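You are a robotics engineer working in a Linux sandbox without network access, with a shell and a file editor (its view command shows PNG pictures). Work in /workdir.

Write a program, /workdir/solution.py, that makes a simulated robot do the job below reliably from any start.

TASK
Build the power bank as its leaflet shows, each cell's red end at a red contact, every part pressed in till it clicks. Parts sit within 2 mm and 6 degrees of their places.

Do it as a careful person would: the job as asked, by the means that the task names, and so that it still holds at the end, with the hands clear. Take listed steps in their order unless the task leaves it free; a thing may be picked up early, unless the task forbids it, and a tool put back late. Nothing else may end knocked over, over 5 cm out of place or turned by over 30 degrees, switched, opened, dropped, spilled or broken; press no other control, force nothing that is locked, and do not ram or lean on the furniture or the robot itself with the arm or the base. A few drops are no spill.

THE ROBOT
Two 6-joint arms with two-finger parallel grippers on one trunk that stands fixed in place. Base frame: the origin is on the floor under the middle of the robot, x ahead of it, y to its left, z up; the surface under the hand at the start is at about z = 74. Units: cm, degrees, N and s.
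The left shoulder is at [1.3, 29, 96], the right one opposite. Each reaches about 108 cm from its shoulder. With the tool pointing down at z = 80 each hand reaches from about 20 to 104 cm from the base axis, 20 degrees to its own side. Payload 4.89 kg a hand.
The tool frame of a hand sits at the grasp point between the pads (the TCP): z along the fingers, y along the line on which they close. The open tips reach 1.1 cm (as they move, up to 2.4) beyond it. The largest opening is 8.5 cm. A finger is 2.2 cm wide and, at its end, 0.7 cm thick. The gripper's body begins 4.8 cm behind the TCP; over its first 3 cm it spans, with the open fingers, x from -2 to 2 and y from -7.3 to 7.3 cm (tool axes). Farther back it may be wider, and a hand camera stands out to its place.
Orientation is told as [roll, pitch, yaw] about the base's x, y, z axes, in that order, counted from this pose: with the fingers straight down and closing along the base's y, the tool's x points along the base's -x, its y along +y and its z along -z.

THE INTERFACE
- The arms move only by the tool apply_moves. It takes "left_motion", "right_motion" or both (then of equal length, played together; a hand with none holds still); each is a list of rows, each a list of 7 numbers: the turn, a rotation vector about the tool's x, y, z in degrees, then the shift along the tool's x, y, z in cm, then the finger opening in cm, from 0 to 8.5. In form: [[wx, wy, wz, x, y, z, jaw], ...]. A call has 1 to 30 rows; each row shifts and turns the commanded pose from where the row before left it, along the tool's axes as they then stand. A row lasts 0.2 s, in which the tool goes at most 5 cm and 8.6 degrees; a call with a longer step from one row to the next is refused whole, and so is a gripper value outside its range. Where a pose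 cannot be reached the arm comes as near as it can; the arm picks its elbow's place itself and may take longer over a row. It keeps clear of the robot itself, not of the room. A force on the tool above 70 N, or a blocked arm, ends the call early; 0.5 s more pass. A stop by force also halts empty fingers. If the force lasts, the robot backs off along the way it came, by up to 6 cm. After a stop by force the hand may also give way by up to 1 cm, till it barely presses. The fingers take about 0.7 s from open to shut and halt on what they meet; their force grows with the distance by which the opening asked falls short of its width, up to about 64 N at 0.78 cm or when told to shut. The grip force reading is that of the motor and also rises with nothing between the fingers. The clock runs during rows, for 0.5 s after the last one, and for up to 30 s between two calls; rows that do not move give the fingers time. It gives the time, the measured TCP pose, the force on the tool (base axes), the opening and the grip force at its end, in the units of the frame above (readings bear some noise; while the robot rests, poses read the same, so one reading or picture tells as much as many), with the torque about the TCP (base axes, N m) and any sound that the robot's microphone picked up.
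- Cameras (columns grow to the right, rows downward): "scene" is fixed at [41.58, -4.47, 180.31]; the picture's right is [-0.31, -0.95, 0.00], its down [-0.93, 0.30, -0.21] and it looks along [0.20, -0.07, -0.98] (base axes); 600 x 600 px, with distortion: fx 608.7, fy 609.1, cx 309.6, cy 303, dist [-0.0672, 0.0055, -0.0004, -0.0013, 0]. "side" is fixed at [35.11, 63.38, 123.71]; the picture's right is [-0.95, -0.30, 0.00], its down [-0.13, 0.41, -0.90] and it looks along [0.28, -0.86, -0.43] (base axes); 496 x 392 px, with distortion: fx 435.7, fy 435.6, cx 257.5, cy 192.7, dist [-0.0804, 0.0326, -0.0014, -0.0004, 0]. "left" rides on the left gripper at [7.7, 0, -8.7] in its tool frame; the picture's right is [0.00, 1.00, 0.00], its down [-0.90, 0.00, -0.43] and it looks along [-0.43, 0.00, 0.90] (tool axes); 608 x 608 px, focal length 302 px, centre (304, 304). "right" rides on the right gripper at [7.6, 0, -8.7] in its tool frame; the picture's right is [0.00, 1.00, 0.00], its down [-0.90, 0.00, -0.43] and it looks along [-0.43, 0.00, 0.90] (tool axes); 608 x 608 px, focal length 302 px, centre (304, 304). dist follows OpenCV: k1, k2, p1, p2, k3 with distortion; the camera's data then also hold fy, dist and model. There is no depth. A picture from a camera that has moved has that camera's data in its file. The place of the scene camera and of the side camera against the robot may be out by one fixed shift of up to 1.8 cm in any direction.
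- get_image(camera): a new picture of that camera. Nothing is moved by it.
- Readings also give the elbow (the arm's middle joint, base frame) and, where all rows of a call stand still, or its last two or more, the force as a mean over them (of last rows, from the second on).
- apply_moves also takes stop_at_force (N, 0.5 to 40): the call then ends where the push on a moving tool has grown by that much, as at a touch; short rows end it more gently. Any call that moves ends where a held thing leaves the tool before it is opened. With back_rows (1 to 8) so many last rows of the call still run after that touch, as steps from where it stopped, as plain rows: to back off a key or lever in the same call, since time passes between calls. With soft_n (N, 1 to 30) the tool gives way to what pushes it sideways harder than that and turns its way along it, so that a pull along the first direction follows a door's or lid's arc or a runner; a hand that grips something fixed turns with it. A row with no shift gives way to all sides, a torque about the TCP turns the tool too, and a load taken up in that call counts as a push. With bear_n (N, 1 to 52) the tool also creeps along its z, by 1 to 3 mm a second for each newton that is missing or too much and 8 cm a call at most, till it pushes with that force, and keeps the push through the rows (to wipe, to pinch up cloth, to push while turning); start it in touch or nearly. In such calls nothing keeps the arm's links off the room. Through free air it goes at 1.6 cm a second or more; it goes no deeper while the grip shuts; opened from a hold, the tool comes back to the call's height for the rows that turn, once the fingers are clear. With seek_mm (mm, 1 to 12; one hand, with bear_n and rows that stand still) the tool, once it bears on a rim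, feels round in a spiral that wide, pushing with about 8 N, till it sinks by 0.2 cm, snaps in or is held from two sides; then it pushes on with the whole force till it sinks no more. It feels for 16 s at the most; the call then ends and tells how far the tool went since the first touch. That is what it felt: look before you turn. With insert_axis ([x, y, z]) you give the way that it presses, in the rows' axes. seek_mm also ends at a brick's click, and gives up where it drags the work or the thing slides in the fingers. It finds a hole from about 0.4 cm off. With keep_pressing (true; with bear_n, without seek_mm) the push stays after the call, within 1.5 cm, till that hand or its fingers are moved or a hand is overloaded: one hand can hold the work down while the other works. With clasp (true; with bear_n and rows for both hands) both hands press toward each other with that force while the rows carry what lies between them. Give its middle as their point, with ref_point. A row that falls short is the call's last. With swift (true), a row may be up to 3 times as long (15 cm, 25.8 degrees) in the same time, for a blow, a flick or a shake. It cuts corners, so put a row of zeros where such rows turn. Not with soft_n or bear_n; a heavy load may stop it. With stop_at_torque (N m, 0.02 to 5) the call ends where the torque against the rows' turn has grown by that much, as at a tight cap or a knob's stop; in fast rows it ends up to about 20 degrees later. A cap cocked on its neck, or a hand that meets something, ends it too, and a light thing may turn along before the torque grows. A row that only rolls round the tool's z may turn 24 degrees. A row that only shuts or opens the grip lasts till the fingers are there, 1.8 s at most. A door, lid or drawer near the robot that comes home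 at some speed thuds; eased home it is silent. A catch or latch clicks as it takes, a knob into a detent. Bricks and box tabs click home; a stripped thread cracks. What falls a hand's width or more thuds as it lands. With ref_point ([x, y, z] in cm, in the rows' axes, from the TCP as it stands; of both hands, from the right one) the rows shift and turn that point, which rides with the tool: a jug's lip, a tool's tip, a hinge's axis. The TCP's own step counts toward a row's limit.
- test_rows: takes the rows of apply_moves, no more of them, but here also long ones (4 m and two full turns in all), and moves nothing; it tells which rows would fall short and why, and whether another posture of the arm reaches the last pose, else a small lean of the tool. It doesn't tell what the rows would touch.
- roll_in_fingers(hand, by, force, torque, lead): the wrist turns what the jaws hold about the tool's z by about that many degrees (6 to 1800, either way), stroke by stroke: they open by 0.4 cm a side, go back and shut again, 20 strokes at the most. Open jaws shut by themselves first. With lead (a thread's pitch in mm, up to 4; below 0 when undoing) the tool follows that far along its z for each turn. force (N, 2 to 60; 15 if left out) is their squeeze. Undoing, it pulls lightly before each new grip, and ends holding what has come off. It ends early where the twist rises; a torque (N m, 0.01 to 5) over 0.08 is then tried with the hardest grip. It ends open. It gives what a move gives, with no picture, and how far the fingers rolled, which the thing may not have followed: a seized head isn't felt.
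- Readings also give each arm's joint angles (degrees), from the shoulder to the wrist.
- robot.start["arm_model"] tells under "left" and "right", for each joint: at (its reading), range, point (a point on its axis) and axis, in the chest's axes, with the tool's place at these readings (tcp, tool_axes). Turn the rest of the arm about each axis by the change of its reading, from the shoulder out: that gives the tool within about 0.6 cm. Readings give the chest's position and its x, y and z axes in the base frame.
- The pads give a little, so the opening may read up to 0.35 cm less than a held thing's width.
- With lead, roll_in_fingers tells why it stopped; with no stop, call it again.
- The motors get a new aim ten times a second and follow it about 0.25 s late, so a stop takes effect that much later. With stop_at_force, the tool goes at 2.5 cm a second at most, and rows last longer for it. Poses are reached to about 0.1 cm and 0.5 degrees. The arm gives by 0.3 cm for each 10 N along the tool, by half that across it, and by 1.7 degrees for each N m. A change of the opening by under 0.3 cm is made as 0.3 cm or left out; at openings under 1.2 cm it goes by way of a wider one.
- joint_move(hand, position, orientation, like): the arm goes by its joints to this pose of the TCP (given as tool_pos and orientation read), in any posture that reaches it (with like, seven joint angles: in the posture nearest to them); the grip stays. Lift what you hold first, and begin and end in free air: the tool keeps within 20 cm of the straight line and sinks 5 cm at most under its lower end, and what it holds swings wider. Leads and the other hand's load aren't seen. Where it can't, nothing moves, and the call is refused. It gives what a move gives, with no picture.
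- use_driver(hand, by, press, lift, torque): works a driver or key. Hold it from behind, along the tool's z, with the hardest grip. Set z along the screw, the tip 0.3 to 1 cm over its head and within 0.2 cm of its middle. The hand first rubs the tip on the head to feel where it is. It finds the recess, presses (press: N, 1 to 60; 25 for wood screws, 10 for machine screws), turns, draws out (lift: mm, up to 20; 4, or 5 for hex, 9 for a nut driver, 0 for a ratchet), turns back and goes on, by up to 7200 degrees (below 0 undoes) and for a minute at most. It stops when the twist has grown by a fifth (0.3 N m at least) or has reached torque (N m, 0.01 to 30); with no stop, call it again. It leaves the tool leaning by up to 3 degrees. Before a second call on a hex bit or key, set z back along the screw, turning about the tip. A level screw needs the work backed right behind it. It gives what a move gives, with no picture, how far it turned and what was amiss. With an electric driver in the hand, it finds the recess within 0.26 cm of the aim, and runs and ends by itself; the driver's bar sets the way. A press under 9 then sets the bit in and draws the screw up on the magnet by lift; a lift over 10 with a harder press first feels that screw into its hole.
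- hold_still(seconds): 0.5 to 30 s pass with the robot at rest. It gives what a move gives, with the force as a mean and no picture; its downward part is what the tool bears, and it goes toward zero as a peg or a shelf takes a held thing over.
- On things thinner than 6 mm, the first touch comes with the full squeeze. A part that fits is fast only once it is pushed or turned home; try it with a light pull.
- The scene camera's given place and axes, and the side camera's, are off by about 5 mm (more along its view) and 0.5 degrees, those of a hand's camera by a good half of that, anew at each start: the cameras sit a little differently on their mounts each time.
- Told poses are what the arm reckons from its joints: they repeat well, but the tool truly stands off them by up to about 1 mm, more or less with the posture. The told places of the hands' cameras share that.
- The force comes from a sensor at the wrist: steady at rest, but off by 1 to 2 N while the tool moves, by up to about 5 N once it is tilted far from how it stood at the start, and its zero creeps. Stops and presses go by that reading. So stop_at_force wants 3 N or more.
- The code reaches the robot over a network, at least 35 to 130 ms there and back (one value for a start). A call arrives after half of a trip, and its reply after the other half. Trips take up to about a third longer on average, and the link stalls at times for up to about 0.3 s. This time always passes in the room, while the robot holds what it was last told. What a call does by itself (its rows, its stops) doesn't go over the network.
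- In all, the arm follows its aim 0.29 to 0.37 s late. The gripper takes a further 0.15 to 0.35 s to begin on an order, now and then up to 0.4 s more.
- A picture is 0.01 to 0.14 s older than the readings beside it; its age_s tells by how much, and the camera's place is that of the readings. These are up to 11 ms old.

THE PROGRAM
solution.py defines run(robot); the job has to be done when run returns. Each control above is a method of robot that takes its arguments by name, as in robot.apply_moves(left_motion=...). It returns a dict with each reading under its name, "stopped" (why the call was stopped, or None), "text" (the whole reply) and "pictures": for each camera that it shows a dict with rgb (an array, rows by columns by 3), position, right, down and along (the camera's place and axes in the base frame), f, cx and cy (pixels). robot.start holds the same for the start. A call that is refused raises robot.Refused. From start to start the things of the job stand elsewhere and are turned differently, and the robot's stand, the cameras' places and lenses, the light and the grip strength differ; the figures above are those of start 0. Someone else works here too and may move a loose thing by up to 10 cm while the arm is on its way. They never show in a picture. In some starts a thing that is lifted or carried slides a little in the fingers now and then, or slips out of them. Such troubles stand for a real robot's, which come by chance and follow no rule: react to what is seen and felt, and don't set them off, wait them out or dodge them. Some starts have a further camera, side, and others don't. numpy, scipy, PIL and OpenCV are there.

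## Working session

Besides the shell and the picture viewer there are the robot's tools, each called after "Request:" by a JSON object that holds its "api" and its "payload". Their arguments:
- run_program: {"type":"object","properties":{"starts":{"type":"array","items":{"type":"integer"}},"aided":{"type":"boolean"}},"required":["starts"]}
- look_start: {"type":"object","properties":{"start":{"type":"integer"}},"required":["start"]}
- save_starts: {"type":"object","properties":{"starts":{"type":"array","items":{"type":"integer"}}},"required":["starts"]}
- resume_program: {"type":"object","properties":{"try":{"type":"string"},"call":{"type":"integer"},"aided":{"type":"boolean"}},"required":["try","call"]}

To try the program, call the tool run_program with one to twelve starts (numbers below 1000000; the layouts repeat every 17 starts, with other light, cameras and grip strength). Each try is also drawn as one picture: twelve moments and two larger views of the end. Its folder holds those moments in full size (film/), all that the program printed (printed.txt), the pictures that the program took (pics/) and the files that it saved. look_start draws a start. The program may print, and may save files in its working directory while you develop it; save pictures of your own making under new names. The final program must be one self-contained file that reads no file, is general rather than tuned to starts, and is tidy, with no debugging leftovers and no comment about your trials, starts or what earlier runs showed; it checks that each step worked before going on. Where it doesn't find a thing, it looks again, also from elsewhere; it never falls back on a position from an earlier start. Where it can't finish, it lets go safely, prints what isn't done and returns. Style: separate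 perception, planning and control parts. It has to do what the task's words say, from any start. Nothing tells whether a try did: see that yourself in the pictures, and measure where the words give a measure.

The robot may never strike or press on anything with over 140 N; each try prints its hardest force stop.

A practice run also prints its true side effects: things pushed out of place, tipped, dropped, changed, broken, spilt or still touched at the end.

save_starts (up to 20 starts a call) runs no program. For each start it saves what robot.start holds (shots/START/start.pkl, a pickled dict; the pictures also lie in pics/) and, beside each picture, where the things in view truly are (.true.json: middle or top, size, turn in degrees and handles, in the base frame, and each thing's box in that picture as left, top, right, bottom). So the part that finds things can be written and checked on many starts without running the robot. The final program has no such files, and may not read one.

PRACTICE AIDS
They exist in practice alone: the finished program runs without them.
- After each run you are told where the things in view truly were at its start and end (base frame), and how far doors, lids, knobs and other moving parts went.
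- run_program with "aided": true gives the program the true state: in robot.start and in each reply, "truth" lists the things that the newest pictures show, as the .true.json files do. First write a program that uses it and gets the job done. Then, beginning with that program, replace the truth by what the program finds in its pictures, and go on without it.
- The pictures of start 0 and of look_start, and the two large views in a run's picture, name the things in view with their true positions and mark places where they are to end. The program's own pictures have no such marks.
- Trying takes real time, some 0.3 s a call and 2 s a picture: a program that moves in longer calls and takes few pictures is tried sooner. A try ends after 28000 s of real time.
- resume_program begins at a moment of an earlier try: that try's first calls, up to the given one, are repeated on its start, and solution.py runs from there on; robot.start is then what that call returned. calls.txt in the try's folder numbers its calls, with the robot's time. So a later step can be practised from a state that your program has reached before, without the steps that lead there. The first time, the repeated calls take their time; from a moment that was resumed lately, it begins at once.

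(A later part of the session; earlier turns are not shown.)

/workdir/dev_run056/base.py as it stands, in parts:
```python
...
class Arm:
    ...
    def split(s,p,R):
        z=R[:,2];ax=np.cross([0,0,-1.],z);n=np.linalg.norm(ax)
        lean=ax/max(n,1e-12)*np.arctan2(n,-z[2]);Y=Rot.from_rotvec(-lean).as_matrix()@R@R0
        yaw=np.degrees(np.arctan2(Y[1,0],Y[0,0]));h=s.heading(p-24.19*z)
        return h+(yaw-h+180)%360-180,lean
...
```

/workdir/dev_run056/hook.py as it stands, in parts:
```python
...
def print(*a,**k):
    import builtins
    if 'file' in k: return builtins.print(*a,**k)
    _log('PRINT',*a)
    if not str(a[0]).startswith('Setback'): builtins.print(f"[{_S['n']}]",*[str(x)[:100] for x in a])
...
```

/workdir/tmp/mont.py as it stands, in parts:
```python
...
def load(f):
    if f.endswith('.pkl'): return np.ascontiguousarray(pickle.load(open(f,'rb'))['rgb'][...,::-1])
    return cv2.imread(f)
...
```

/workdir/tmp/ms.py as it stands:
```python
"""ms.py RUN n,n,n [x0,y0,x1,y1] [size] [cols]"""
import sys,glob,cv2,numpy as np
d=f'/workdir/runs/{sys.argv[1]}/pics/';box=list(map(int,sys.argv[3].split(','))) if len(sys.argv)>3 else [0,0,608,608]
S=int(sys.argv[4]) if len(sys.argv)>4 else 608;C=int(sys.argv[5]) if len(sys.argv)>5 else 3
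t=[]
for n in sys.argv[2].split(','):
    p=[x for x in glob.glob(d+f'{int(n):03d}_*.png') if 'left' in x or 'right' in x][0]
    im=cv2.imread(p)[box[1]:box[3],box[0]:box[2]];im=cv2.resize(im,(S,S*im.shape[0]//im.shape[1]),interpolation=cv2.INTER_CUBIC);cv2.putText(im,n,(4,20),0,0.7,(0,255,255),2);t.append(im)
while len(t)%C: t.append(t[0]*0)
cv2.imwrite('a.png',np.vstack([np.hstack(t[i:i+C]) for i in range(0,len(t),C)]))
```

View /workdir/tmp/a.png

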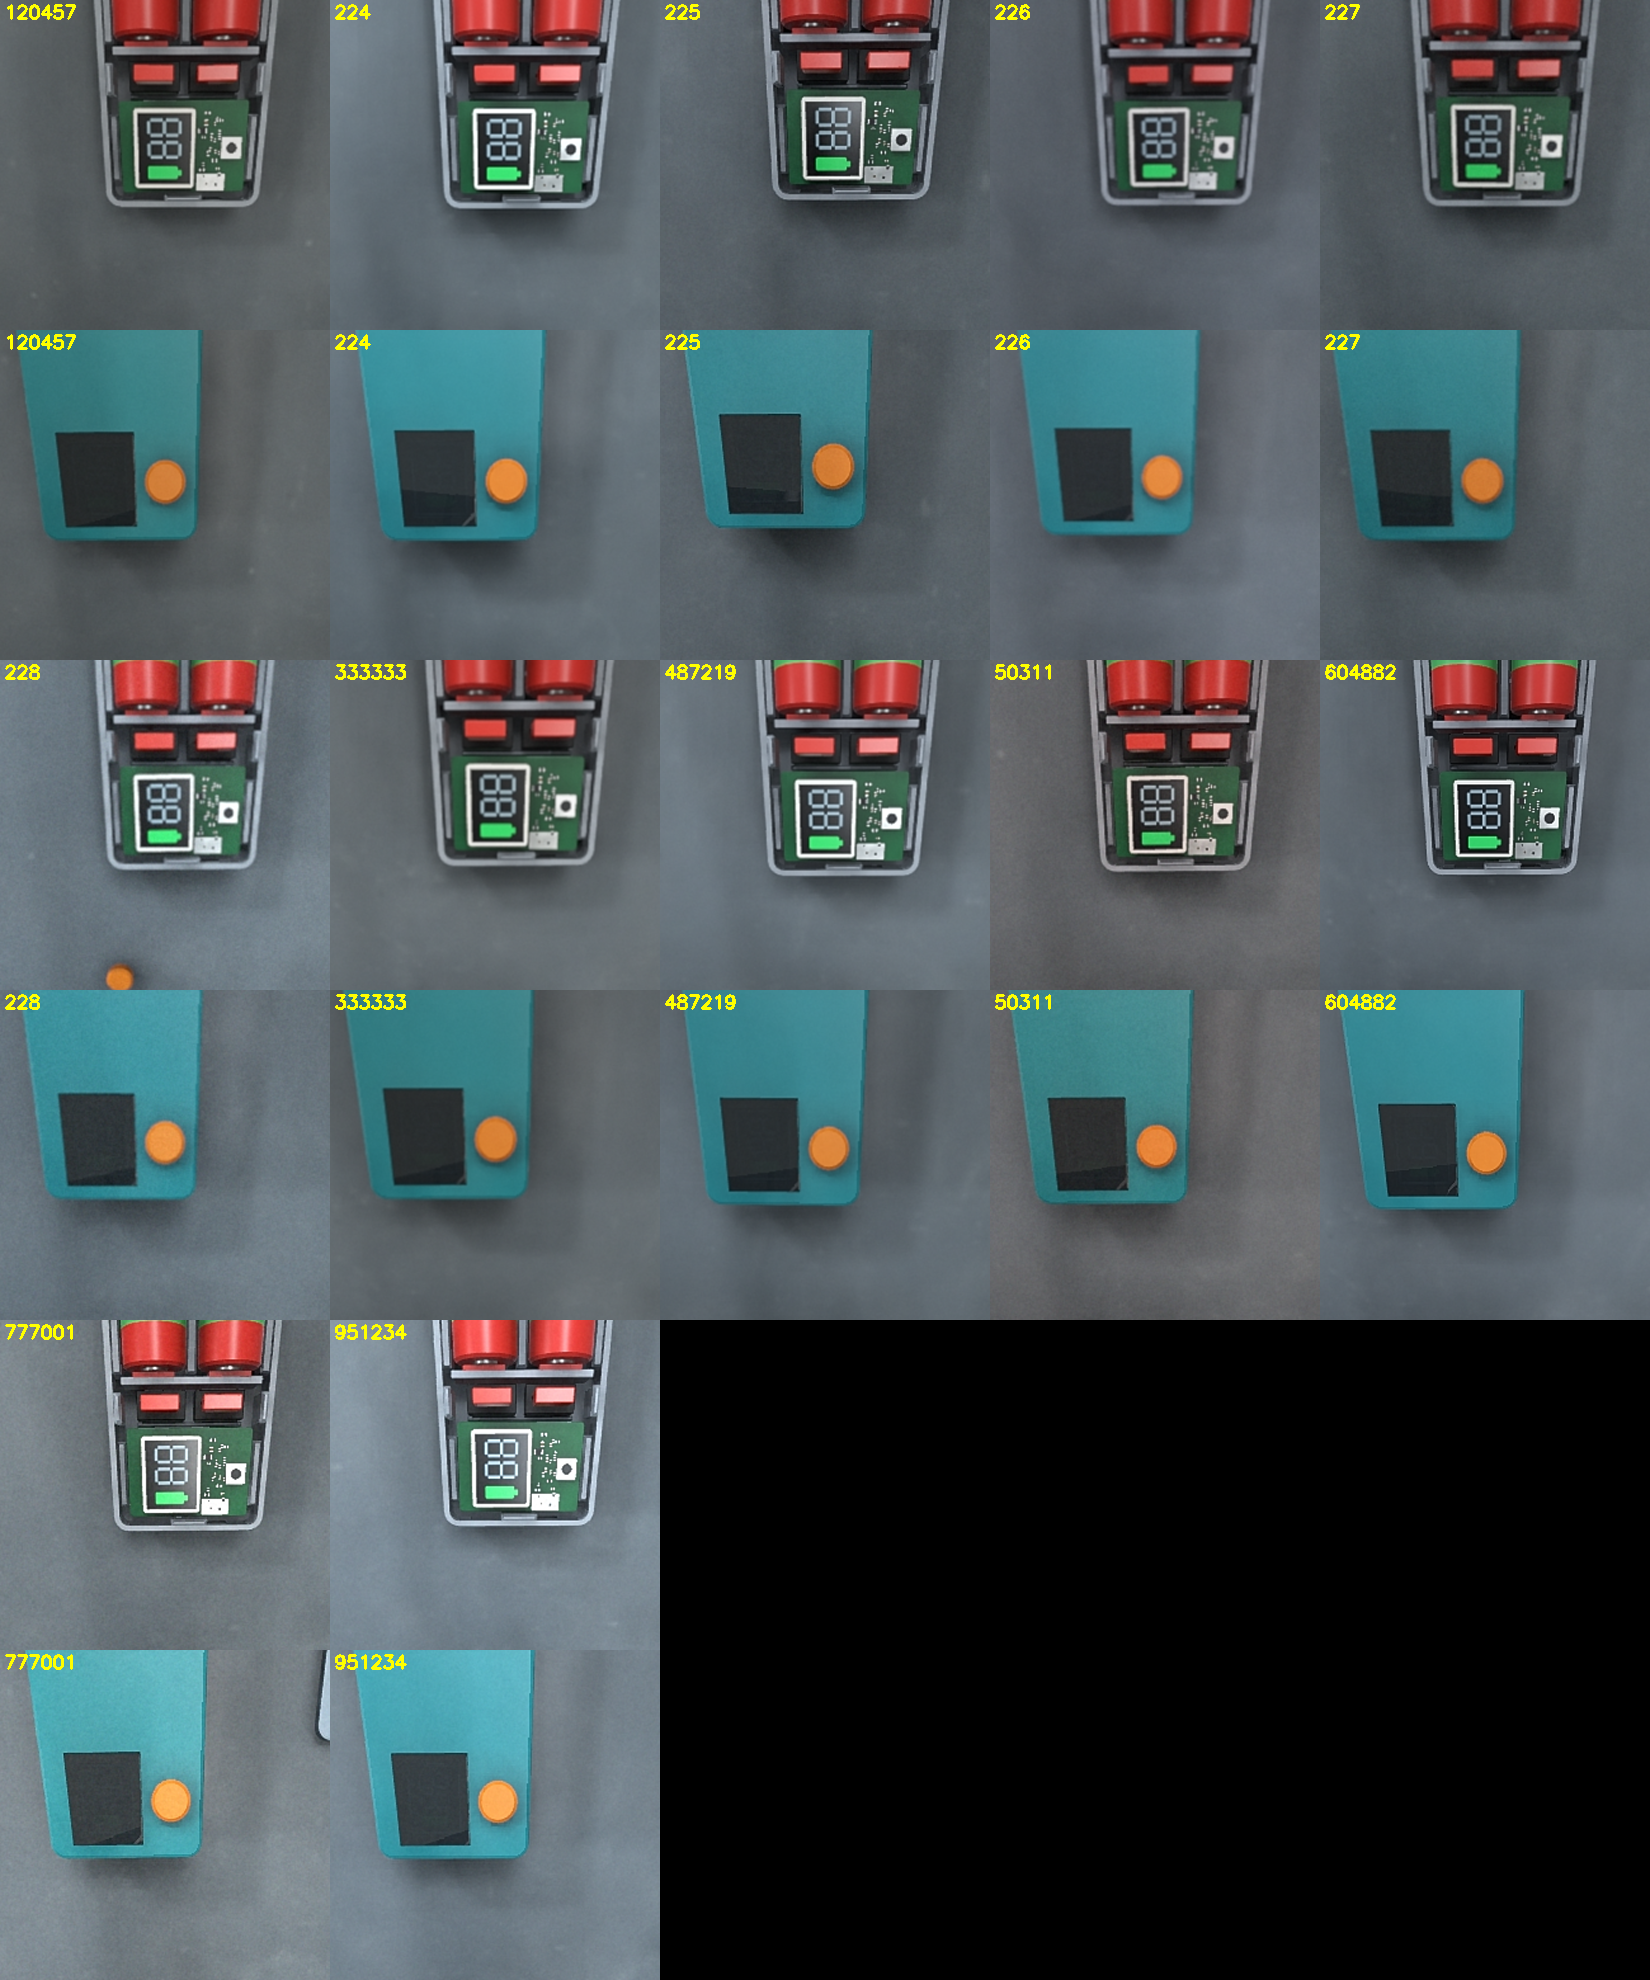

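```bash
cd /workdir; grep -n "^class \|    def " dev/p4_control.py | tr '\n' ';' | sed 's/    def //g' | cut -c1-4000; echo; grep -n "CELL_SLANT\|ATTEMPTS" dev/p*.py; sed -n 615,698p dev/p4_control.py; sed -n 750,830p dev/p4_control.py
```

```text
5:class Setback(Exception):;9:class Arm:;13:__init__(self, robot, side, room):;22:note(self, reply):;29:listen(self, reply):;33:has_lost(self):;36:play(self, poses, **options):;49:move(self, *corners, stride=4.5, **options):;64:travel(self, goal, level):;75:settle(self, goal, tolerance):;84:bear_down(self, goal, limit, stride=0.3, up=np.array([0, 0, 1])):;99:set_jaw(self, opening):;103:seize(self, part, pose, hand, width, grazes, rough=False):;118:let_go(self, play=0.4):;124:draw_out(self, pose):;132:look(self):;140:class Builder:;145:__init__(self, robot):;153:begin(self, step):;161:build(self):;169:persist(self, action, *arguments):;179:headroom(self):;185:clicked(self):;189:by_turn(self):;193:use(self, arm):;198:park(self, arm):;203:survey(self):;222:spot_bank(self, views):;232:find_bank(self):;246:measure_bank(self, views, solids=(), shifts=(0.3, 1.0), least=0.63):;256:calibrate(self, arm):;271:take(self, part, seat):;291:pick(self, part, seat):;311:inspect(self, part, rough, hand):;331:approach(self, part, first_view, rough, seat):;351:lift(self, part, pose, hand, width, grazes, rough=False):;364:draw_from_wall(self, part):;387:measure_load(self, view):;400:retrieve(self, part, seat):;416:    doubt(hand, opening):;439:examine(self, part):;457:look_around(self, place, height):;471:come_over(self, arm, hand, opening):;476:take_as_it_lies(self, part, pose, seat, relief, doubt):;486:turn_over(self, part, pose, relief, doubt):;496:push(self, part, pose, relief, doubt, shifts, rise):;514:push_out(self, part, pose, relief, doubt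):;521:shift_bank(self, part, pose):;539:topple(self, pose, relief, doubt):;544:stand_up(self, part, pose, relief, doubt):;567:flip(self, part, pose, relief, doubt):;582:hold_out(self, hold):;591:hand_over(self, pose, hold):;602:lay_aside(self, lean):;611:put_down(self, goal):;621:lay_out_shell(self):;637:fit(self):;649:line_up(self, step):;673:set_in(self, step, goal):;687:lower_part(self, step, goal):;691:lower_cell(self, step, goal):;699:lower_shell(self, step, goal):;710:push_in_fuse(self, step, goal):;721:press_home(self, step):;755:check_ready(self, step):;771:facing(self, pose):;775:check_seated(self, step):;789:recover(self):;806:finish(self):;

dev/p1_model.py:221:CELL_SLANT = 4.0        # a cell that slants more than this has an end on a wall of its bay
dev/p4_control.py:142:    ATTEMPTS = 20
dev/p4_control.py:170:        for _ in range(self.ATTEMPTS):
dev/p4_control.py:735:            if part is CELL and abs(slant) > CELL_SLANT:
        arm.bear_down(raised(goal, -0.6), 2.5, 0.2)
        self.scene.stray = arm.let_go(1.0)
        arm.move(raised(arm.aim @ frame(z=2), 0.5), raised(arm.aim @ frame(z=3), 2), stride=1.5)

    # ------------------------------------------------------------ setting and pressing

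    def lay_out_shell(self):
        """Moves the bottom shell to the building site."""
        scene = self.scene
        if not self.surveys:
            self.survey()
        site = scene.clearings(WHITE, self.SITE, scene.loose_solids(but=next(iter(scene.loose.get(WHITE, [])), None)))[0]
        self.take(WHITE, site)
        goal = site @ inverse(self.arm.grip)
        self.arm.travel(raised(goal, LOOSE_TOP), self.headroom)
        if self.arm.bear_down(raised(goal, -0.4), 3) > 1.0:
            scene.room.mark(site, WHITE.box(), bare=False)
            raise Setback("something lies on the building site")
        pose = self.arm.let_go(1.0)
        scene.bank = frame(*pose[:2, 3], scene.room.table, yaw_of(pose))
        self.arm.move(raised(self.arm.aim, 3))

    def fit(self):
        """Takes the step's part, sets it into its seat, presses it home and checks it; goes on from any of these."""
        if self.step in self.scene.done:
            return
        if not self.clicked:
            self.take(self.step.part, self.scene.seat(self.step))
        if self.arm.load:
            self.set_in(self.step, self.line_up(self.step))
        if not self.clicked:
            self.press_home(self.step)
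        self.check_seated(self.step)

    def line_up(self, step):
        """Measures the seat and the held part; returns the hand's pose with the part in its seat."""
        scene, arm, part = self.scene, self.arm, step.part
        hover = self.headroom - 0.25 - scene.room.table - step.seat[2, 3] - part.bottom
        for attempt in range(5):
            over = raised(scene.seat(step) @ inverse(arm.grip), hover)
            views = []
            for pose in seat_views(part, scene.bank, over, arm.pose, attempt > 0):
                if views and part.is_shell:
                    arm.move(pose, stride=2.0)
                else:
                    arm.travel(pose, self.headroom - 0.25)
                views.append(arm.look())
                self.measure_load(views[-1])
            if self.measure_bank(views, least=0.5 if attempt else 0.63):
                goal = scene.seat(step) @ inverse(arm.grip)
                if apart(goal, over) < (0.5 if part.half[0] < 3 else 1.5):
                    arm.move(raised(goal, hover), stride=3.0)
                    return goal
            elif not self.spot_bank(views):
                self.find_bank()
        scene.stray = arm.pose @ arm.grip
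        raise Setback(f"the seat of the {part.name} is not to be seen")

    def set_in(self, step, goal):
        """Lowers the held part into its seat and lets go of it."""
        arm = self.arm
        lower = {FUSE: self.push_in_fuse, GREY: self.lower_shell, COVER: self.lower_shell,
                 CELL: self.lower_cell}.get(step.part, self.lower_part)
        self.wedged = False
        if not lower(step, goal):
            arm.move(raised(goal, step.release + 1.5), stride=1.0)
            raise Setback(f"the {step.part.name} does not enter its seat")
        self.scene.stray = arm.let_go()
        if step.part is FUSE:
            arm.draw_out(raised(goal, 0.8))
        arm.move(raised(goal, step.release + 2.5), stride=1.0)

    def lower_part(self, step, goal):
        self.arm.settle(raised(goal, step.release + 0.45), 0.04)
        return self.arm.bear_down(raised(goal, step.release), 5, 0.25) < 0.3

    def lower_cell(self, step, goal):
        """A cell has little play along its bay, so it is aimed just before it is let go."""
        self.arm.move(raised(goal, step.release + 0.45))
        if self.arm.bear_down(raised(goal, step.release), 5, 0.25) > 0.3:
            return False
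        self.arm.settle(raised(goal, step.release), (0.03, 0.15))
        return True

            arm.set_jaw(part.width + 0.5)
        if self.presses < 5 or max(heights) > 0.05:
            raise Setback(f"the {part.name} has not clicked in")
        self.flaws.append(f"the {part.name} is pressed down to its depth, but no click was heard")

    def check_ready(self, step):
        """Looks at the bank and at the part in its seat, at a cell from two sides; returns the part's pitch."""
        scene, arm, part = self.scene, self.arm, step.part
        views = [arm.look()]
        if part is CELL:
            arm.move(*seat_views(part, scene.bank, raised(arm.aim, 0.5), arm.pose, False))
            views.append(arm.look())
        pose, support = follow(part, raised(scene.seat(step), 0.5 * step.release), views, LYING / (1 if part is CELL else 3))
        if not part.is_shell:
            self.measure_bank(views, [(pose, part.box(0.1))], (0.4,))
        elif min(support) > 0.6:
            scene.bank_under(part, pose)
        if part is not PANE and (min(support) < 0.35 or apart(pose, scene.seat(step)) > 0.45):
            raise Setback(f"the {part.name} does not lie ready in its seat")
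        return pitch_of(pose)

    def facing(self, pose):
        """This pose of the hand or its half turn, whichever is nearer."""
        return min((pose, pose @ frame(yaw=180)), key=lambda hand: abs(wrapped(yaw_of(hand) - yaw_of(self.arm.pose))))

    def check_seated(self, step):
        """Looks down on a part that has clicked and on the bank, which the press may have shifted."""
        scene, arm, part = self.scene, self.arm, step.part
        scene.done.append(step)
        scene.stray, arm.jaw = None, 3
        arm.travel(top_view(arm.reach, part, self.facing(scene.seat(step)), self.headroom + 0.5), self.headroom)
        view = arm.look()
        if self.measure_bank([view]) and part is not PANE:
            pose, (support,) = follow(part, scene.seat(step), [view], FLAT, shift=0.3)
            if support > 0.6 and apart(pose, scene.seat(step)) > 0.2:
                self.flaws.append(f"the {part.name} seems {10 * apart(pose, scene.seat(step)):.0f} mm off its place")

    # ------------------------------------------------------------ getting clear

    def recover(self):
        """Lifts the hands clear and parks the idle one; the working one keeps what it still holds."""
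        for arm in self.by_turn[::-1]:
            try:
                arm.play([arm.aim] * 2)
                if arm.load and (arm.has_lost or arm.clicked or arm is not self.arm):
                    pose = arm.let_go(0.4 if arm.clicked else 1.0)
                    self.scene.stray = pose if arm is self.arm else self.scene.stray
                elif not arm.load and arm.squeeze > 4 and arm.opening > 0.05:
                    arm.set_jaw(arm.opening + 0.8)
                back = arm.pose @ frame(z=2.5)
                arm.move(back, raised(back, max(0, self.headroom + 2.5 - back[2, 3])), stride=1.5)
                if arm is not self.arm:
                    self.park(arm)
            except Setback as setback:
                print(f"Setback: {setback}")

    def finish(self):
        """Puts down what is still held and takes the hands away."""
        if self.arm.load:
            self.persist(lambda: self.arm.load and self.lay_aside(0))
        self.arm.jaw = 8.5
        self.park(self.arm)


def run(robot):
    builder = Builder(robot)
    try:
        builder.build()
    except (Setback, robot.Refused) as reason:
        print(f"Giving up: {reason}")
    try:
        builder.finish()
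    except (Setback, robot.Refused) as reason:
        print(f"The hands may not be clear: {reason}")
    undone = builder.flaws + [f"a {step.part.name} is not fitted" for step in LEAFLET if step not in builder.scene.done]
    print("Not done: " + "; ".join(undone) if undone else "The power bank is built; every part clicked in.")
```

```bash
cd /workdir/tmp; cat > asl.py <<'E'
"""asl.py RUN : list of hand pictures with their camera place"""
import sys,glob,json,numpy as np
d=f'/workdir/runs/{sys.argv[1]}/pics/'
ps=sorted([p for p in glob.glob(d+'*.json') if ('left' in p or 'right' in p) and 'true' not in p],key=lambda p:int(p.split('/')[-1].split('_')[0]))
print(' '.join(f"{p.split('/')[-1].split('_')[0]}{p.split('_')[-1][0]}({','.join(str(int(round(x))) for x in json.load(open(p))['position'])})" for p in ps))
E
python3 asl.py 057_start226; cat ../dev/plain.py; sed -n 1,200p ../dev/hook.py
```

```text
000l(56,10,109) 000r(42,-26,117) 002r(44,-33,107) 004r(69,-33,107) 008l(44,9,107) 010l(69,9,107) 015r(58,-20,94) 017r(55,-20,88) 039r(44,1,103) 041r(49,4,93) 043r(39,-10,93) 046r(40,-9,92) 048r(37,1,92) 050r(47,-9,93) 053r(34,-2,92) 056r(39,-4,93) 058r(49,-8,93) 062l(44,1,102) 065l(49,4,93) 067l(39,-10,93) 069l(40,-8,92) 072l(37,1,91) 074l(47,-9,93) 077l(34,-2,92) 080l(39,-4,93) 082l(49,-7,93) 085l(53,-9,89) 087l(51,-3,88) 093l(51,1,88) 103l(43,2,89) 106l(38,1,90) 117l(43,-5,89) 119l(67,-12,89) 121l(61,-7,88) 135l(51,10,100) 138l(64,-7,100) 140l(38,-7,100) 143l(53,4,91) 145l(65,-9,91) 147l(43,-10,91) 154l(51,1,89) 163l(45,2,89) 165l(51,1,90) 176l(45,-4,89) 178l(69,7,89) 180l(62,8,89) 186l(51,1,89) 204l(43,9,90) 206l(38,1,90) 216l(43,3,89) 219l(67,-3,89) 221l(67,-10,89) 226l(51,1,89) 235l(45,10,90) 237l(51,1,90) 248l(45,3,89) 251r(79,-12,89) 253r(80,-5,89) 259r(44,-3,88)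 267r(44,-3,88) 277r(44,-10,89) 279r(60,-32,94) 281r(57,-31,89) 287r(51,4,88) 289r(37,4,88) 313r(44,4,90) 324r(44,1,95) 326r(76,7,89) 328r(76,14,89) 333r(50,1,90) 343r(43,2,91) 345r(37,1,92) 355r(43,-5,90) 358r(76,-4,89) 360r(76,-10,89) 372r(47,9,100) 374r(66,0,100) 377r(42,-12,100) 379r(51,6,92) 381r(66,-1,92) 383r(47,-11,92) 390r(50,1,90) 398r(45,2,92) 400r(51,1,92) 407r(45,12,100) 409r(58,-5,100) 412r(32,-5,100) 414r(45,8,94) 416r(56,-5,94) 418r(34,-5,94) 428r(37,-4,90) 439r(48,6,100) 441r(69,4,100) 443r(50,-15,100) 446r(50,4,92) 448r(67,2,92) 450r(52,-13,92) 456r(51,1,90) 465r(45,3,92) 467r(51,1,92) 475r(45,12,100) 477r(59,-5,100) 479r(32,-5,100) 481r(45,8,94) 483r(56,-5,94) 485r(34,-5,94) 495r(37,-4,90) 506r(48,6,100) 508r(69,4,100) 510r(50,-15,100) 513r(50,4,92) 515r(67,2,92) 517r(52,-13,92) 523r(50,1,90) 531r(45,3,92) 533r(51,1,92) 543r(45,-4,90) 545r(80,7,89) 547r(80,14,89) 552r(51,1,90) 565r(43,10,92) 567r(37,1,92) 577r(43,3,90) 579r(88,-7,91) 581r(89,-11,88) 586r(51,1,90) 594r(45,10,92) 596r(51,1,92) 604r(45,19,100) 606r(58,2,100) 608r(32,2,100) 610r(45,16,94) 612r(56,2,94) 614r(34,2,94) 625r(54,3,90) 634r(63,2,100) 636r(47,-12,100) 638r(46,15,100) 640r(58,2,94) 642r(45,-9,94) 644r(45,13,94) 655r(37,3,90) 665r(48,6,100) 667r(69,4,100) 669r(50,-15,100) 671r(50,4,92) 673r(67,2,92) 675r(52,-13,92) 682r(51,1,90) 691r(45,10,91) 693r(50,1,92) 700r(45,19,100) 702r(58,2,100) 704r(32,2,100) 706r(45,16,93) 708r(56,2,94) 710r(34,2,94) 717r(54,3,90) 728r(47,5,100) 730r(68,3,100) 732r(49,-16,100) 734r(49,3,92) 736r(66,1,92) 738r(51,-14,92) 752r(39,1,100) 754r(60,5,100) 756r(48,-19,100) 758r(43,0,92) 760r(60,3,92) 762r(51,-16,92) 768r(50,1,90) 777r(45,10,91) 779r(50,1,92) 788r(45,3,90) 790r(82,-17,89) 792r(82,-10,89) 797r(44,-4,90) 806r(44,-4,91) 818r(44,-10,90) 820r(79,-23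,89) 822r(80,-16,89) 828r(43,-2,91) 831r(43,-2,90) 848r(43,-8,91) 850r(85,-23,89) 852r(85,-16,89) 857r(45,-2,91) 860r(45,-2,90) 881r(45,-8,91) 883r(85,-12,89) 885r(84,-5,89) 890r(43,-3,90) 897r(43,-3,91) 905r(43,-10,90) 907r(80,-37,95) 909r(80,-38,88) 914r(51,6,90) 916r(36,6,90) 933r(44,4,92) 942r(44,1,96) 944r(85,-29,89) 946r(86,-22,88) 951r(43,-3,90) 958r(43,-3,92) 968r(44,-10,91) 970r(75,-21,89) 972r(76,-14,88) 977r(46,-3,91) 985r(46,-3,92) 996r(46,-10,92)
CAP=1900


# ---- dev hooks
import pickle as _pk, base64 as _b64
_L=open('log.txt','w',buffering=1);_S={'n':0,'t':0,'truth':None,'quiet':0,'q':[]}
_NM={'white bottom shell':'white bottom','grey middle shell':'grey middle','cell':'lithium','torch module':'torch','control board':'control','fuse':'fuse','display':'charge','top cover':'top cover','window pane':'pane','power button':'button'}
def _f(T): return f'({T[0,3]:.2f},{T[1,3]:.2f},{T[2,3]:.2f}) y{yaw_of(T):.1f} p{pitch_of(T):.1f} r{roll_of(T):.1f}'
def _log(*a): print(f"[{_S['n']}]",*a,file=_L)
def _true(part,pose,truth):
    c=[t for t in truth or [] if _NM[part.name.split(',')[0]] in t['name']]
    if not c: return ''
    mid=carry(pose,(0,0,(part.top+part.bottom)/2 if 'shell' not in part.name else (0.75 if 'white' in part.name else 1.19)))
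    t=min(c,key=lambda t:np.linalg.norm(t['centre']-mid));k=len(part.turns)
    return f"err {np.round(mid-t['centre'],2)} {wrapped((yaw_of(pose)-t['yaw'])*k)/k:.1f} tilt {t['tilt']}"
class _Cap(Exception): pass
class _Skip(Exception): pass
class _R:
    def __init__(s,r): s.r=r;s.start=r.start;s.Refused=r.Refused
    def __getattr__(s,k):
        def f(**a):
            drop=False
            if _S['n']>globals().get('CAP',1150)+_S.get('n0',0): raise _Cap()
            if _S.get('until') and _S['n']>_S['until']: _S['until']=0;raise _Skip()
            if k=='apply_moves' and _S.get('drop') is not None and _S['b'].arm.load and _S['b'].arm.side+'_motion' in a:
                arm=_S['b'].arm;key=arm.side+'_motion';rows=a[key];n=int(_S['drop']);_S['drop']-=len(rows)+2
                if n<len(rows):
                    n=max(n,0);a[key]=[r[:6]+[r[6] if i<n else min(8.5,arm.gap+0.9)] for i,r in enumerate(rows[:n+2])]+[[0]*6+[min(8.5,arm.gap+0.9)]]*(len(rows)<29);drop=True;_S['drop']=None;_S['force']=np.random.default_rng(_S['n']).random()<globals().get('FORCE',0);_log('INJECT',arm.load.name)
            d=getattr(s.r,k)(**a)
            if drop: d['stopped']='the held thing left the tool (injected)'
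            _S['n']+=1;_S['t']=d.get('time',_S['t'])
            if k=='get_image':
                _S['truth']=d.get('truth');_S['pic']=d['pictures'][a['camera']]
                if d.get('heard'): _log('heard',d['heard'])
            else:
                h='left' if 'left_motion' in a else 'right';rows=a.get(h+'_motion',[]);w=d[h+'_gripper_width']
                _log(h[0],len(rows),d[h+'_tool_pos'],d[h+'_orientation'],f"tip {d[h+'_tool_pos'][2]-fingertip(w)-74:.2f} F",d[h+'_force'],'w',w,d[h+'_grip_force'],d.get('heard',''),d['stopped'] or '',*[x for x in d['text'].split('\n') if 'short' in x or 'reach' in x][:1])
            return d
        return f
_look=Arm.look
def _look2(s):
    v=_look(s);pic=_S['pic'];v.truth=_S['truth'];v.n=_S['n']
    _pk.dump(dict(hand=v.hand,side=s.side,white=s.eye.white,corr=s.eye.correction,opening=s.gap+0.25 if s.load else s.opening,png=cv2.imencode('.png',pic['rgb'][...,::-1])[1].tobytes(),cam={k:x for k,x in pic.items() if k!='rgb'},truth=v.truth,load=s.load and s.load.name,grip=s.grip),open(f'v{v.n}.pkl','wb'));return v
Arm.look=_look2
_measure=measure
def measure(part,sightings,prior,spread,mount_spread=None):
    pose,sup=_measure(part,sightings,prior,spread,mount_spread);v=sightings[-1][0]
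    if not _S['quiet'] and spread is not SLID:
        _log('   fit',part.name,[x[0].n for x in sightings],_f(pose),np.round(sup,2),_true(part,pose,v.truth),'inhand '+_f(inverse(v.hand)@pose) if spread is HELD else '')
        if mount_spread is not None: _log('   cal',np.round(untwist(v.eye.correction),3))
    return pose,sup
_fh=follow_held
def follow_held(part,pose,view):
    p,s=_fh(part,pose,view)
    if abs(p[2,3]-pose[2,3])>0.12: _log('   SLID',part.name,_f(inverse(view.hand)@p),round(s,2),_true(part,p,view.truth))
    return p,s
_sight=sight
def sight(view,part,*a,**k):
    _S['quiet']+=1;r=_sight(view,part,*a,**k);_S['quiet']-=1
    _log('   sight',part.name,view.n,' | '.join(f'{q:.2f} {_f(p)[:-12]}' for q,p in r[:4])) if not _S['q'] else 0;return r
_survey=Builder.survey
def _survey2(b):
    _S['q']=1;_survey(b);_S['q']=0;W=b.scene.wanted();_log('survey wall',b.scene.room.wall,*[p.name[:7]+' '+' '.join(f'({x[0,3]:.0f},{x[1,3]:.0f})' for x in v[:W[p]]) for p,v in b.scene.loose.items()]);_pk.dump(b.scene.room.__dict__,open('room.pkl','wb'))
Builder.survey=_survey2
def _state(b):
    return dict(n=_S['n'],room=dict(b.scene.room.__dict__,bare=np.packbits(b.scene.room.bare)),loose={p.name:v for p,v in b.scene.loose.items()},bank=b.scene.bank,done=[LEAFLET.index(x) for x in b.scene.done],arm=b.arm.side,
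                arms=[(a.eye.white,a.eye.correction,a.aim,a.jaw,a.reach.shoulder) for a in b.arms])
_persist=Builder.persist
def _persist2(b,action,*a):
    _S['b']=b;k=LEAFLET.index(b.step) if action.__name__=='fit' else action.__name__
    if isinstance(k,int):
        _pk.dump(_state(b),open(f'state{k}.pkl','wb'))
        if k>=STOP: raise Setback('dev stop')
    _S['k']=k;_S['left']=_S.get('inject',lambda k:0)(k)
    _log('=====',k,b.step.part.name if isinstance(k,int) else '',f"t={_S['t']}")
    if not globals().get('SKIP') or not isinstance(k,int): return _persist(b,action,*a)
    _S['until']=_S['n']+SKIP
    try: _persist(b,action,*a);_S['until']=0
    except (_Skip,Setback) as e:
        _S['until']=0;_S['drop']=None;print('FAILED',k,b.step.part.name,e)
        if b.step.part.is_shell and k<10: raise Setback('dev')
        for arm in b.arms: arm.aim=arm.pose
        b.recover()
        if b.arm.load: b.lay_aside(0)
        if b.step.part.is_shell: raise Setback('dev')
        if b.step not in b.scene.done: b.scene.done.append(b.step)
        b.scene.stray=None
Builder.persist=_persist2
_S['inject']=globals().get('INJECT',lambda k:0)
_take=Builder.take
def _take2(b,part,seat):
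    _S['b']=b;_S['drop']=None;_take(b,part,seat)
    if _S.get('left') and b.arm.load:
        _S['left']-=1;_S['drop']=np.random.default_rng(int(abs(b.arm.pose[0,3])*1e4)).uniform(-4,24)
Builder.take=_take2
_setin=Builder.set_in
def _setin2(b,*a): _S['drop']=None;_setin(b,*a)
Builder.set_in=_setin2
_find=Scene.find
def _find2(sc,part,views,near,radius):
    import time;t=time.time();_S['quiet']+=1;r=_find(sc,part,views,near,radius);_S['quiet']-=1
    tr=[x for v in views for x in v.truth or []]
    _pk.dump(dict(state=_state(_S['b']),stray=sc.stray,part=part.name,views=[v.n for v in views],near=near,radius=radius,res=r),open(f'find{views[-1].n}.pkl','wb'))
    _log('   FIND',part.name,[v.n for v in views],f'{time.time()-t:.0f}s',' | '.join(f'{q:.2f} {np.round(part.middle(p),1)} t{tilt_of(p):.0f} {_true(part,p,tr)}' for q,p in r[:3]));return r
Scene.find=_find2
_seize=Arm.seize
def _seize2(s,part,pose,hand,width,grazes,doubt=False):
    _log('   SEIZE',part.name,_f(hand),f'w{width:.2f} grazes {grazes} doubt {doubt}');return _seize(s,part,pose,hand,width,grazes,doubt)
Arm.seize=_seize2
_aside=Builder.lay_aside
def _aside2(b,lean): _log('   ASIDE lean',lean);_aside(b,lean)
Builder.lay_aside=_aside2
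_slide=Builder.push
def _slide2(b,part,pose,relief,doubt,shifts,rise):
    n=_S['n'];r=_slide(b,part,pose,relief,doubt,shifts,rise);_log('   SLIDE',len(shifts),r,np.round((b.scene.stray-pose)[:2,3],1) if r else '');return r
Builder.push=_slide2
_retrieve=Builder.retrieve
def _retrieve2(b,part,seat):
    if _S.get('force') and not b.tried: b.tried=[frame(),frame()]
    _S['force']=0;return _retrieve(b,part,seat)
Builder.retrieve=_retrieve2
def print(*a,**k):
    import builtins
    if 'file' in k: return builtins.print(*a,**k)
    _log('PRINT',*a)
    if not str(a[0]).startswith('Setback'): builtins.print(f"[{_S['n']}]",*[str(x)[:100] for x in a])
if STATE:
    _st=_pk.loads(_b64.b64decode(STATE));_init=Builder.__init__
    def _init2(b,robot):
        robot.start.setdefault('arm_model',{s:{'point':[x[4]-robot.start['chest position']]} for s,x in zip(('right','left'),_st['arms'])})
        _init(b,robot);_S['n']=_S['n0']=_st['n'];r=b.scene.room;sh=r.bare.shape;r.__dict__.update(_st['room']);r.bare=np.unpackbits(r.bare)[:sh[0]*sh[1]].reshape(sh)>0
        P={s.part.name:s.part for s in LEAFLET};b.scene.loose={P[n]:v for n,v in _st['loose'].items() if n in P};b.scene.bank=_st['bank'];b.scene.done=LEAFLET[:_st['done']] if isinstance(_st['done'],int) else [LEAFLET[k] for k in _st['done']];_S['b']=b;b.surveys=1
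        for a,x in zip(b.arms,_st['arms']):
            a.eye.white,a.eye.correction,a.aim,a.jaw=x[:4]
            if a.side==_st['arm']: b.arm=a
    def _build(b):
        if 'EXP' in globals(): return EXP(b)
        while len(b.scene.done)<len(LEAFLET): b.begin(next(s for s in LEAFLET if s not in b.scene.done));b.persist(b.fit)
    Builder.__init__=_init2;Builder.build=_build
_run=run
def run(robot):
    try: _run(_R(robot))
    except _Cap: print('dev cap')
```

```bash
cd /workdir/tmp; python3 ms.py 057_start226 398,400,465,467,531,533,594,596,691,693,777,779 104,120,504,460 400 4
```

```text
(no output)
```

View /workdir/tmp/a.png

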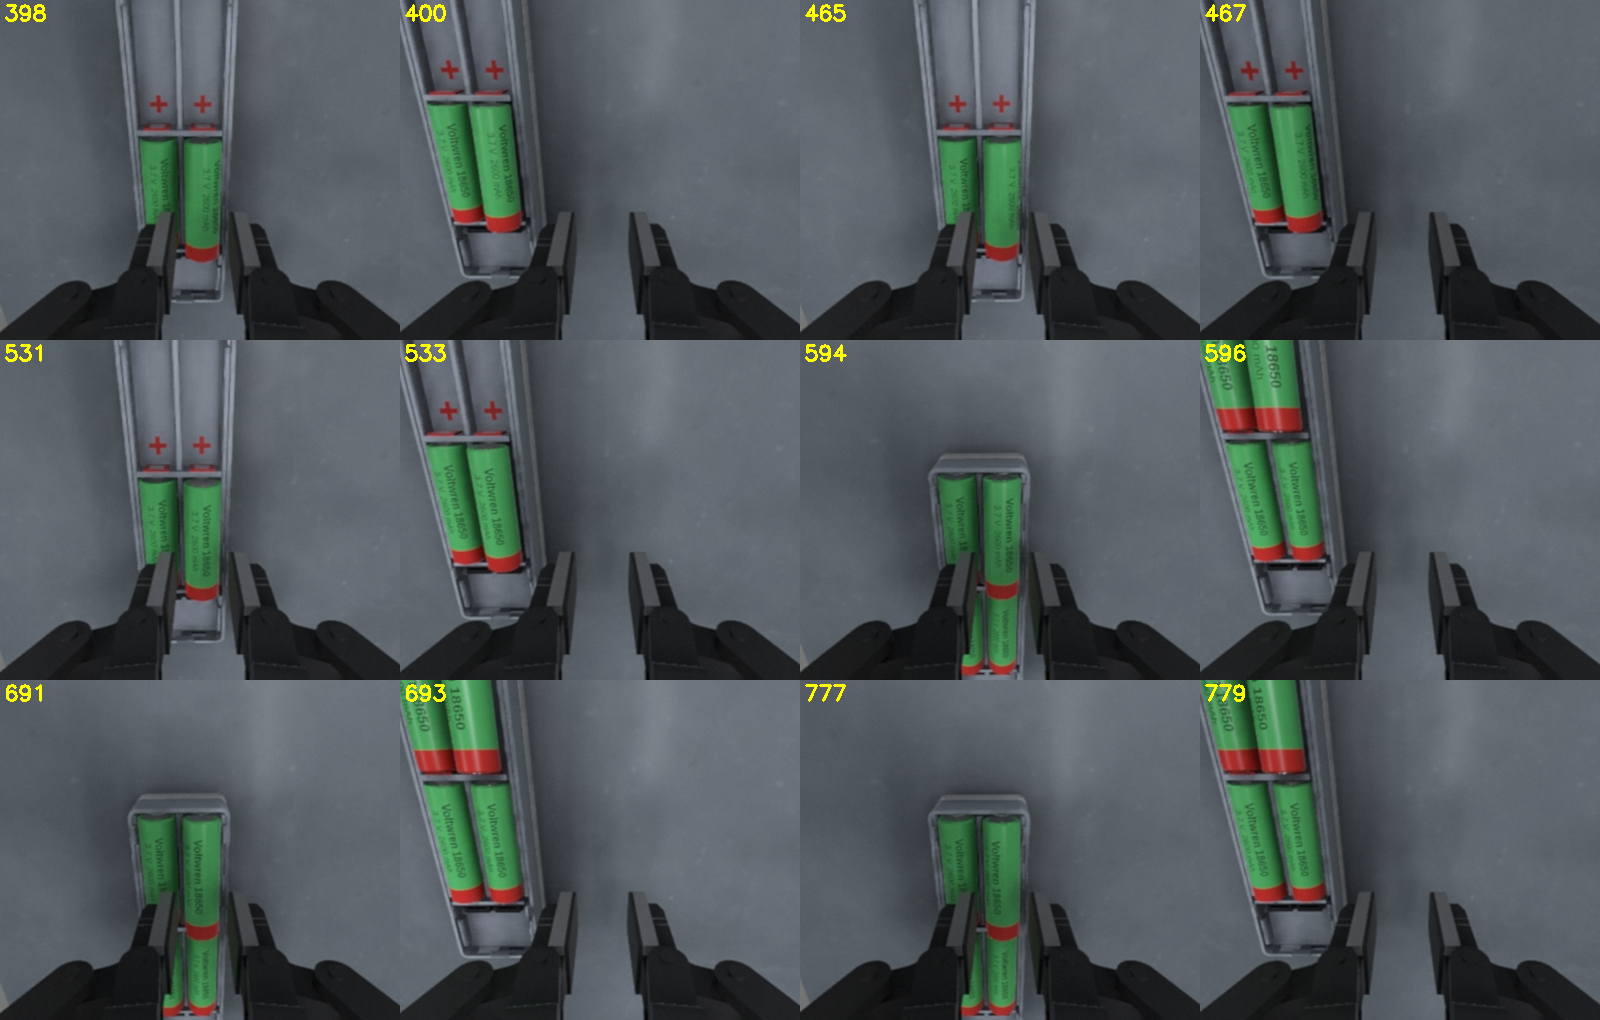

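```bash
cd /workdir; grep -n "CELL" dev/p1_model.py; sed -n '/^class Step/,/^CELL_SLANT/p' dev/p1_model.py; ls tmp/*.py | tr '\n' ' '; grep -c aslant runs/0[345]*/log.txt | grep -v ":0" | tr '\n' ' '
```

```text
221:CELL_SLANT = 4.0        # a cell that slants more than this has an end on a wall of its bay
261:CELL = Part(
368:    return [Step(CELL, frame(x, y, level), 1.1, 0.92, force=22) for x in BAY_X[::-1] for y in (-BAY_Y, BAY_Y)]
388:    caps, wraps = (np.concatenate([points + place for place in places]) for _, points in CELL.signature[:2])
392:    patches = [replace(patch, points=patch.points + place, weight=0.3) for place in places for patch in CELL.patches]
393:    walls = [wall + place for place in places for wall in CELL.walls]
395:                   top=places[0, 2] + CELL.top)
class Step:
    part: Part
    seat: np.ndarray            # the part's pose in the frame of the bottom shell
    release: float              # how far above its seat the fingers let go of it
    face: float                 # level of the face that is pressed, above its origin
    spots: tuple = (0.0,)       # places along it where it is pressed, in turn
    force: float = 45           # how hard it is pressed at first


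def cell_steps(level):
    return [Step(CELL, frame(x, y, level), 1.1, 0.92, force=22) for x in BAY_X[::-1] for y in (-BAY_Y, BAY_Y)]


LEAFLET = [*cell_steps(1.18),
           Step(TORCH, frame(7.31, 0, 0.29), 0.2, 0.9),
           Step(GREY, frame(z=1.2), 0.3, 2.08, (1.0, 3.2, -5.5, 0.0)),
           *cell_steps(3.28),
           Step(BOARD, frame(PORT_X, 0, 2.37), 0.55, 0.78),
           Step(FUSE, frame(FUSE_X, -FUSE_Y, 2.42), 0.0, 1.6, (0.65,)),
           Step(FUSE, frame(FUSE_X, FUSE_Y, 2.42), 0.0, 1.6, (0.65,)),
           Step(DISPLAY, frame(PORT_X, WINDOW_Y, 3.15), 0.15, 0.9),
           Step(COVER, frame(z=3.28), 0.35, 1.3, (0.0, 4.5, -6.0, 2.0)),
           Step(PANE, frame(PORT_X, WINDOW_Y, 4.28), 0.44, 0.3),
           Step(BUTTON, frame(PORT_X, BUTTON_Y, 4.03), 0.25, 1.2)]


def filled(host, places):
    """A shell as it looks with cells at these places."""
    if not len(places):
        return host
    caps, wraps = (np.concatenate([points + place for place in places]) for _, points in CELL.signature[:2])
    marks = np.concatenate([points for _, points in host.signature[:2]])
    bare = [mark for mark in marks if np.abs(places[:, :2] + [2.4, 0] - mark[:2]).sum(1).min() > 0.5]
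    signature = [("red", caps), ("green", wraps)] + ([("reddish", np.array(bare))] if bare else [])
    patches = [replace(patch, points=patch.points + place, weight=0.3) for place in places for patch in CELL.patches]
    walls = [wall + place for place in places for wall in CELL.walls]
    return replace(host, signature=signature, patches=host.patches + patches, walls=host.walls + walls,
                   top=places[0, 2] + CELL.top)


CAMERA = (-7.7, 0, 8.7)     # about where the camera is on a hand


def fingertip(opening):
    """How far the fingertips reach beyond the TCP."""
    return float(np.interp(opening, [0, 2, 3.5, 5, 6.8, 8.5], [2.33, 2.35, 2.26, 2.05, 1.63, 1.02]))


def hand_blocks(opening):
    """Boxes around the fingers, their links and the gripper's body, in the hand's frame."""
    gap, tip = opening / 2, -fingertip(opening) - 0.05
    blocks = [block((-2.3, 2.3), (-7.9, 7.9), (4.1, 9))]
    for side in (-1, 1):
        blocks += [block((-1.1, 1.1), (side * gap, side * (gap + 0.7)), (tip, 5)),
                   block((-1.4, 1.4), (side * (gap + 0.1), side * (gap + 1.5)), (tip + 1.6, 5)),
                   block((-1.9, 1.9), (side * (gap + 0.1), side * (gap + 4.9)), (tip + 3.7, 5))]
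    return blocks
tmp/_pp.py tmp/asl.py tmp/ba.py tmp/cal2.py tmp/cells.py tmp/cells2.py tmp/cellwin.py tmp/chk.py tmp/cr.py tmp/ds.py tmp/e.py tmp/e1.py tmp/e100.py tmp/e101.py tmp/e102.py tmp/e2.py tmp/e3.py tmp/e4.py tmp/e5.py tmp/e90.py tmp/e91.py tmp/ed.py tmp/ev2.py tmp/fd.py tmp/fus.py tmp/geo.py tmp/idx.py tmp/ih2.py tmp/ih3.py tmp/ih4.py tmp/ih5.py tmp/inhand.py tmp/lv.py tmp/mkx.py tmp/mont.py tmp/ms.py tmp/mx.py tmp/pl.py tmp/pt.py tmp/pv.py tmp/q1.py tmp/q2.py tmp/q3.py tmp/q4.py tmp/q5.py tmp/rs.py tmp/rs_x.py tmp/sh2.py tmp/shells.py tmp/show.py tmp/slips.py tmp/slips2.py tmp/st.py tmp/st5.py tmp/st6.py tmp/st7.py tmp/sumlog.py tmp/sv.py tmp/t.py tmp/t1.py tmp/t2.py tmp/t3.py tmp/t4.py tmp/t5.py tmp/t6.py tmp/t7.py tmp/t8.py tmp/tab.py tmp/tall.py tmp/tbut.py tmp/tcal.py tmp/tf.py tmp/tinv.py tmp/tp.py tmp/tpane.py tmp/xs.py runs/033_start41/log.txt:2 runs/035_start43/log.txt:1 runs/035_start46/log.txt:1 runs/035_start48/log.txt:1 runs/037_start111/log.txt:1 runs/037_start113/log.txt:2 runs/037_start116/log.txt:3 runs/037_start117/log.txt:1 runs/037_start118/log.txt:1 runs/037_start121/log.txt:3 runs/038_start126/log.txt:1 runs/041_start132/log.txt:1 runs/041_start133/log.txt:1 runs/043_start140/log.txt:2 runs/043_start146/log.txt:1 runs/043_start149/log.txt:1 runs/049_start150/log.txt:3 runs/051_start202/log.txt:1 
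```

```bash
cd /workdir/tmp; cat > layers.py <<'E'
import glob,json,cv2,numpy as np
cols=[]
for r in ('056_start214','056_start218','056_start222','057_start225','057_start226','057_start333333','057_start604882'):
    ps=sorted([p for p in glob.glob(f'/workdir/runs/{r}/pics/*.png') if 'left' in p or 'right' in p],key=lambda p:int(p.split('/')[-1].split('_')[0]))
    pos=np.array([json.load(open(p[:-3]+'json'))['position'] for p in ps]);ref=pos[-2]
    near=[]
    for p,x in zip(ps,pos):
        if abs(x[0]-ref[0]+1.4)<0.9 and abs(x[1]-ref[1])<1.5 and x[2]<92:
            im=cv2.imread(p).astype(float)+8;b,g,rr=im[...,0],im[...,1],im[...,2]
            if ((g>1.25*rr)&(g>1.25*b)).mean()>0.02: near.append(p)
    t=[]
    for p in (near[1],near[-1]):
        im=cv2.resize(cv2.imread(p)[0:400,214:394],None,fx=1.3,fy=1.3);cv2.putText(im,r[9:],(2,510),0,0.6,(0,255,255),2);t.append(im)
    cols.append(np.vstack(t))
cv2.imwrite('a.png',np.hstack(cols))
E
python3 layers.py; cd ..; md5sum solution.py runs/057_start224/solution.py runs/056_start212/solution.py; grep -n -i -E "open\(|pickle|truth|debug|imwrite|TODO|trial|sleep|^import|^from" solution.py; cat runs/05[67]_*/printed.txt | sed -E 's/the (left|right) arm stopped: stopped in row [0-9]+ \((left|right) hand\)//' | sort | uniq -c; grep -l "left the tool" runs/05[67]_*/printed.txt | wc -l; grep -l aslant runs/05[67]_*/printed.txt | wc -l
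```

```text
f0bd932528cba12d2f2e9bcdb9fd3721  solution.py
f0bd932528cba12d2f2e9bcdb9fd3721  runs/057_start224/solution.py
f0bd932528cba12d2f2e9bcdb9fd3721  runs/056_start212/solution.py
13:from collections import Counter
14:from dataclasses import dataclass, field, replace
15:from functools import lru_cache
16:from itertools import product
18:import cv2
19:import numpy as np
20:from scipy.ndimage import map_coordinates, maximum_filter1d, minimum_filter1d, uniform_filter1d
21:from scipy.spatial.transform import Rotation
671:    trials = lattice(shifts, shifts, turns)
672:    index = np.clip(np.rint((trials @ slopes + reach) / Outline.STEP).astype(int), 0, strength.shape[1] - 1)
674:    x, y, yaw = trials[np.argmax(votes * (1 - 0.03 * np.sum((trials / [shift, shift, turn + 1e-6]) ** 2, axis=1)))]
     10 Setback: : the held thing left the tool; the commanded pose is now the measured one
     13 Setback: the cell lies aslant in its bay
      1 Setback: the grey middle shell does not enter its seat
     24 The power bank is built; every part clicked in.
6
9
```

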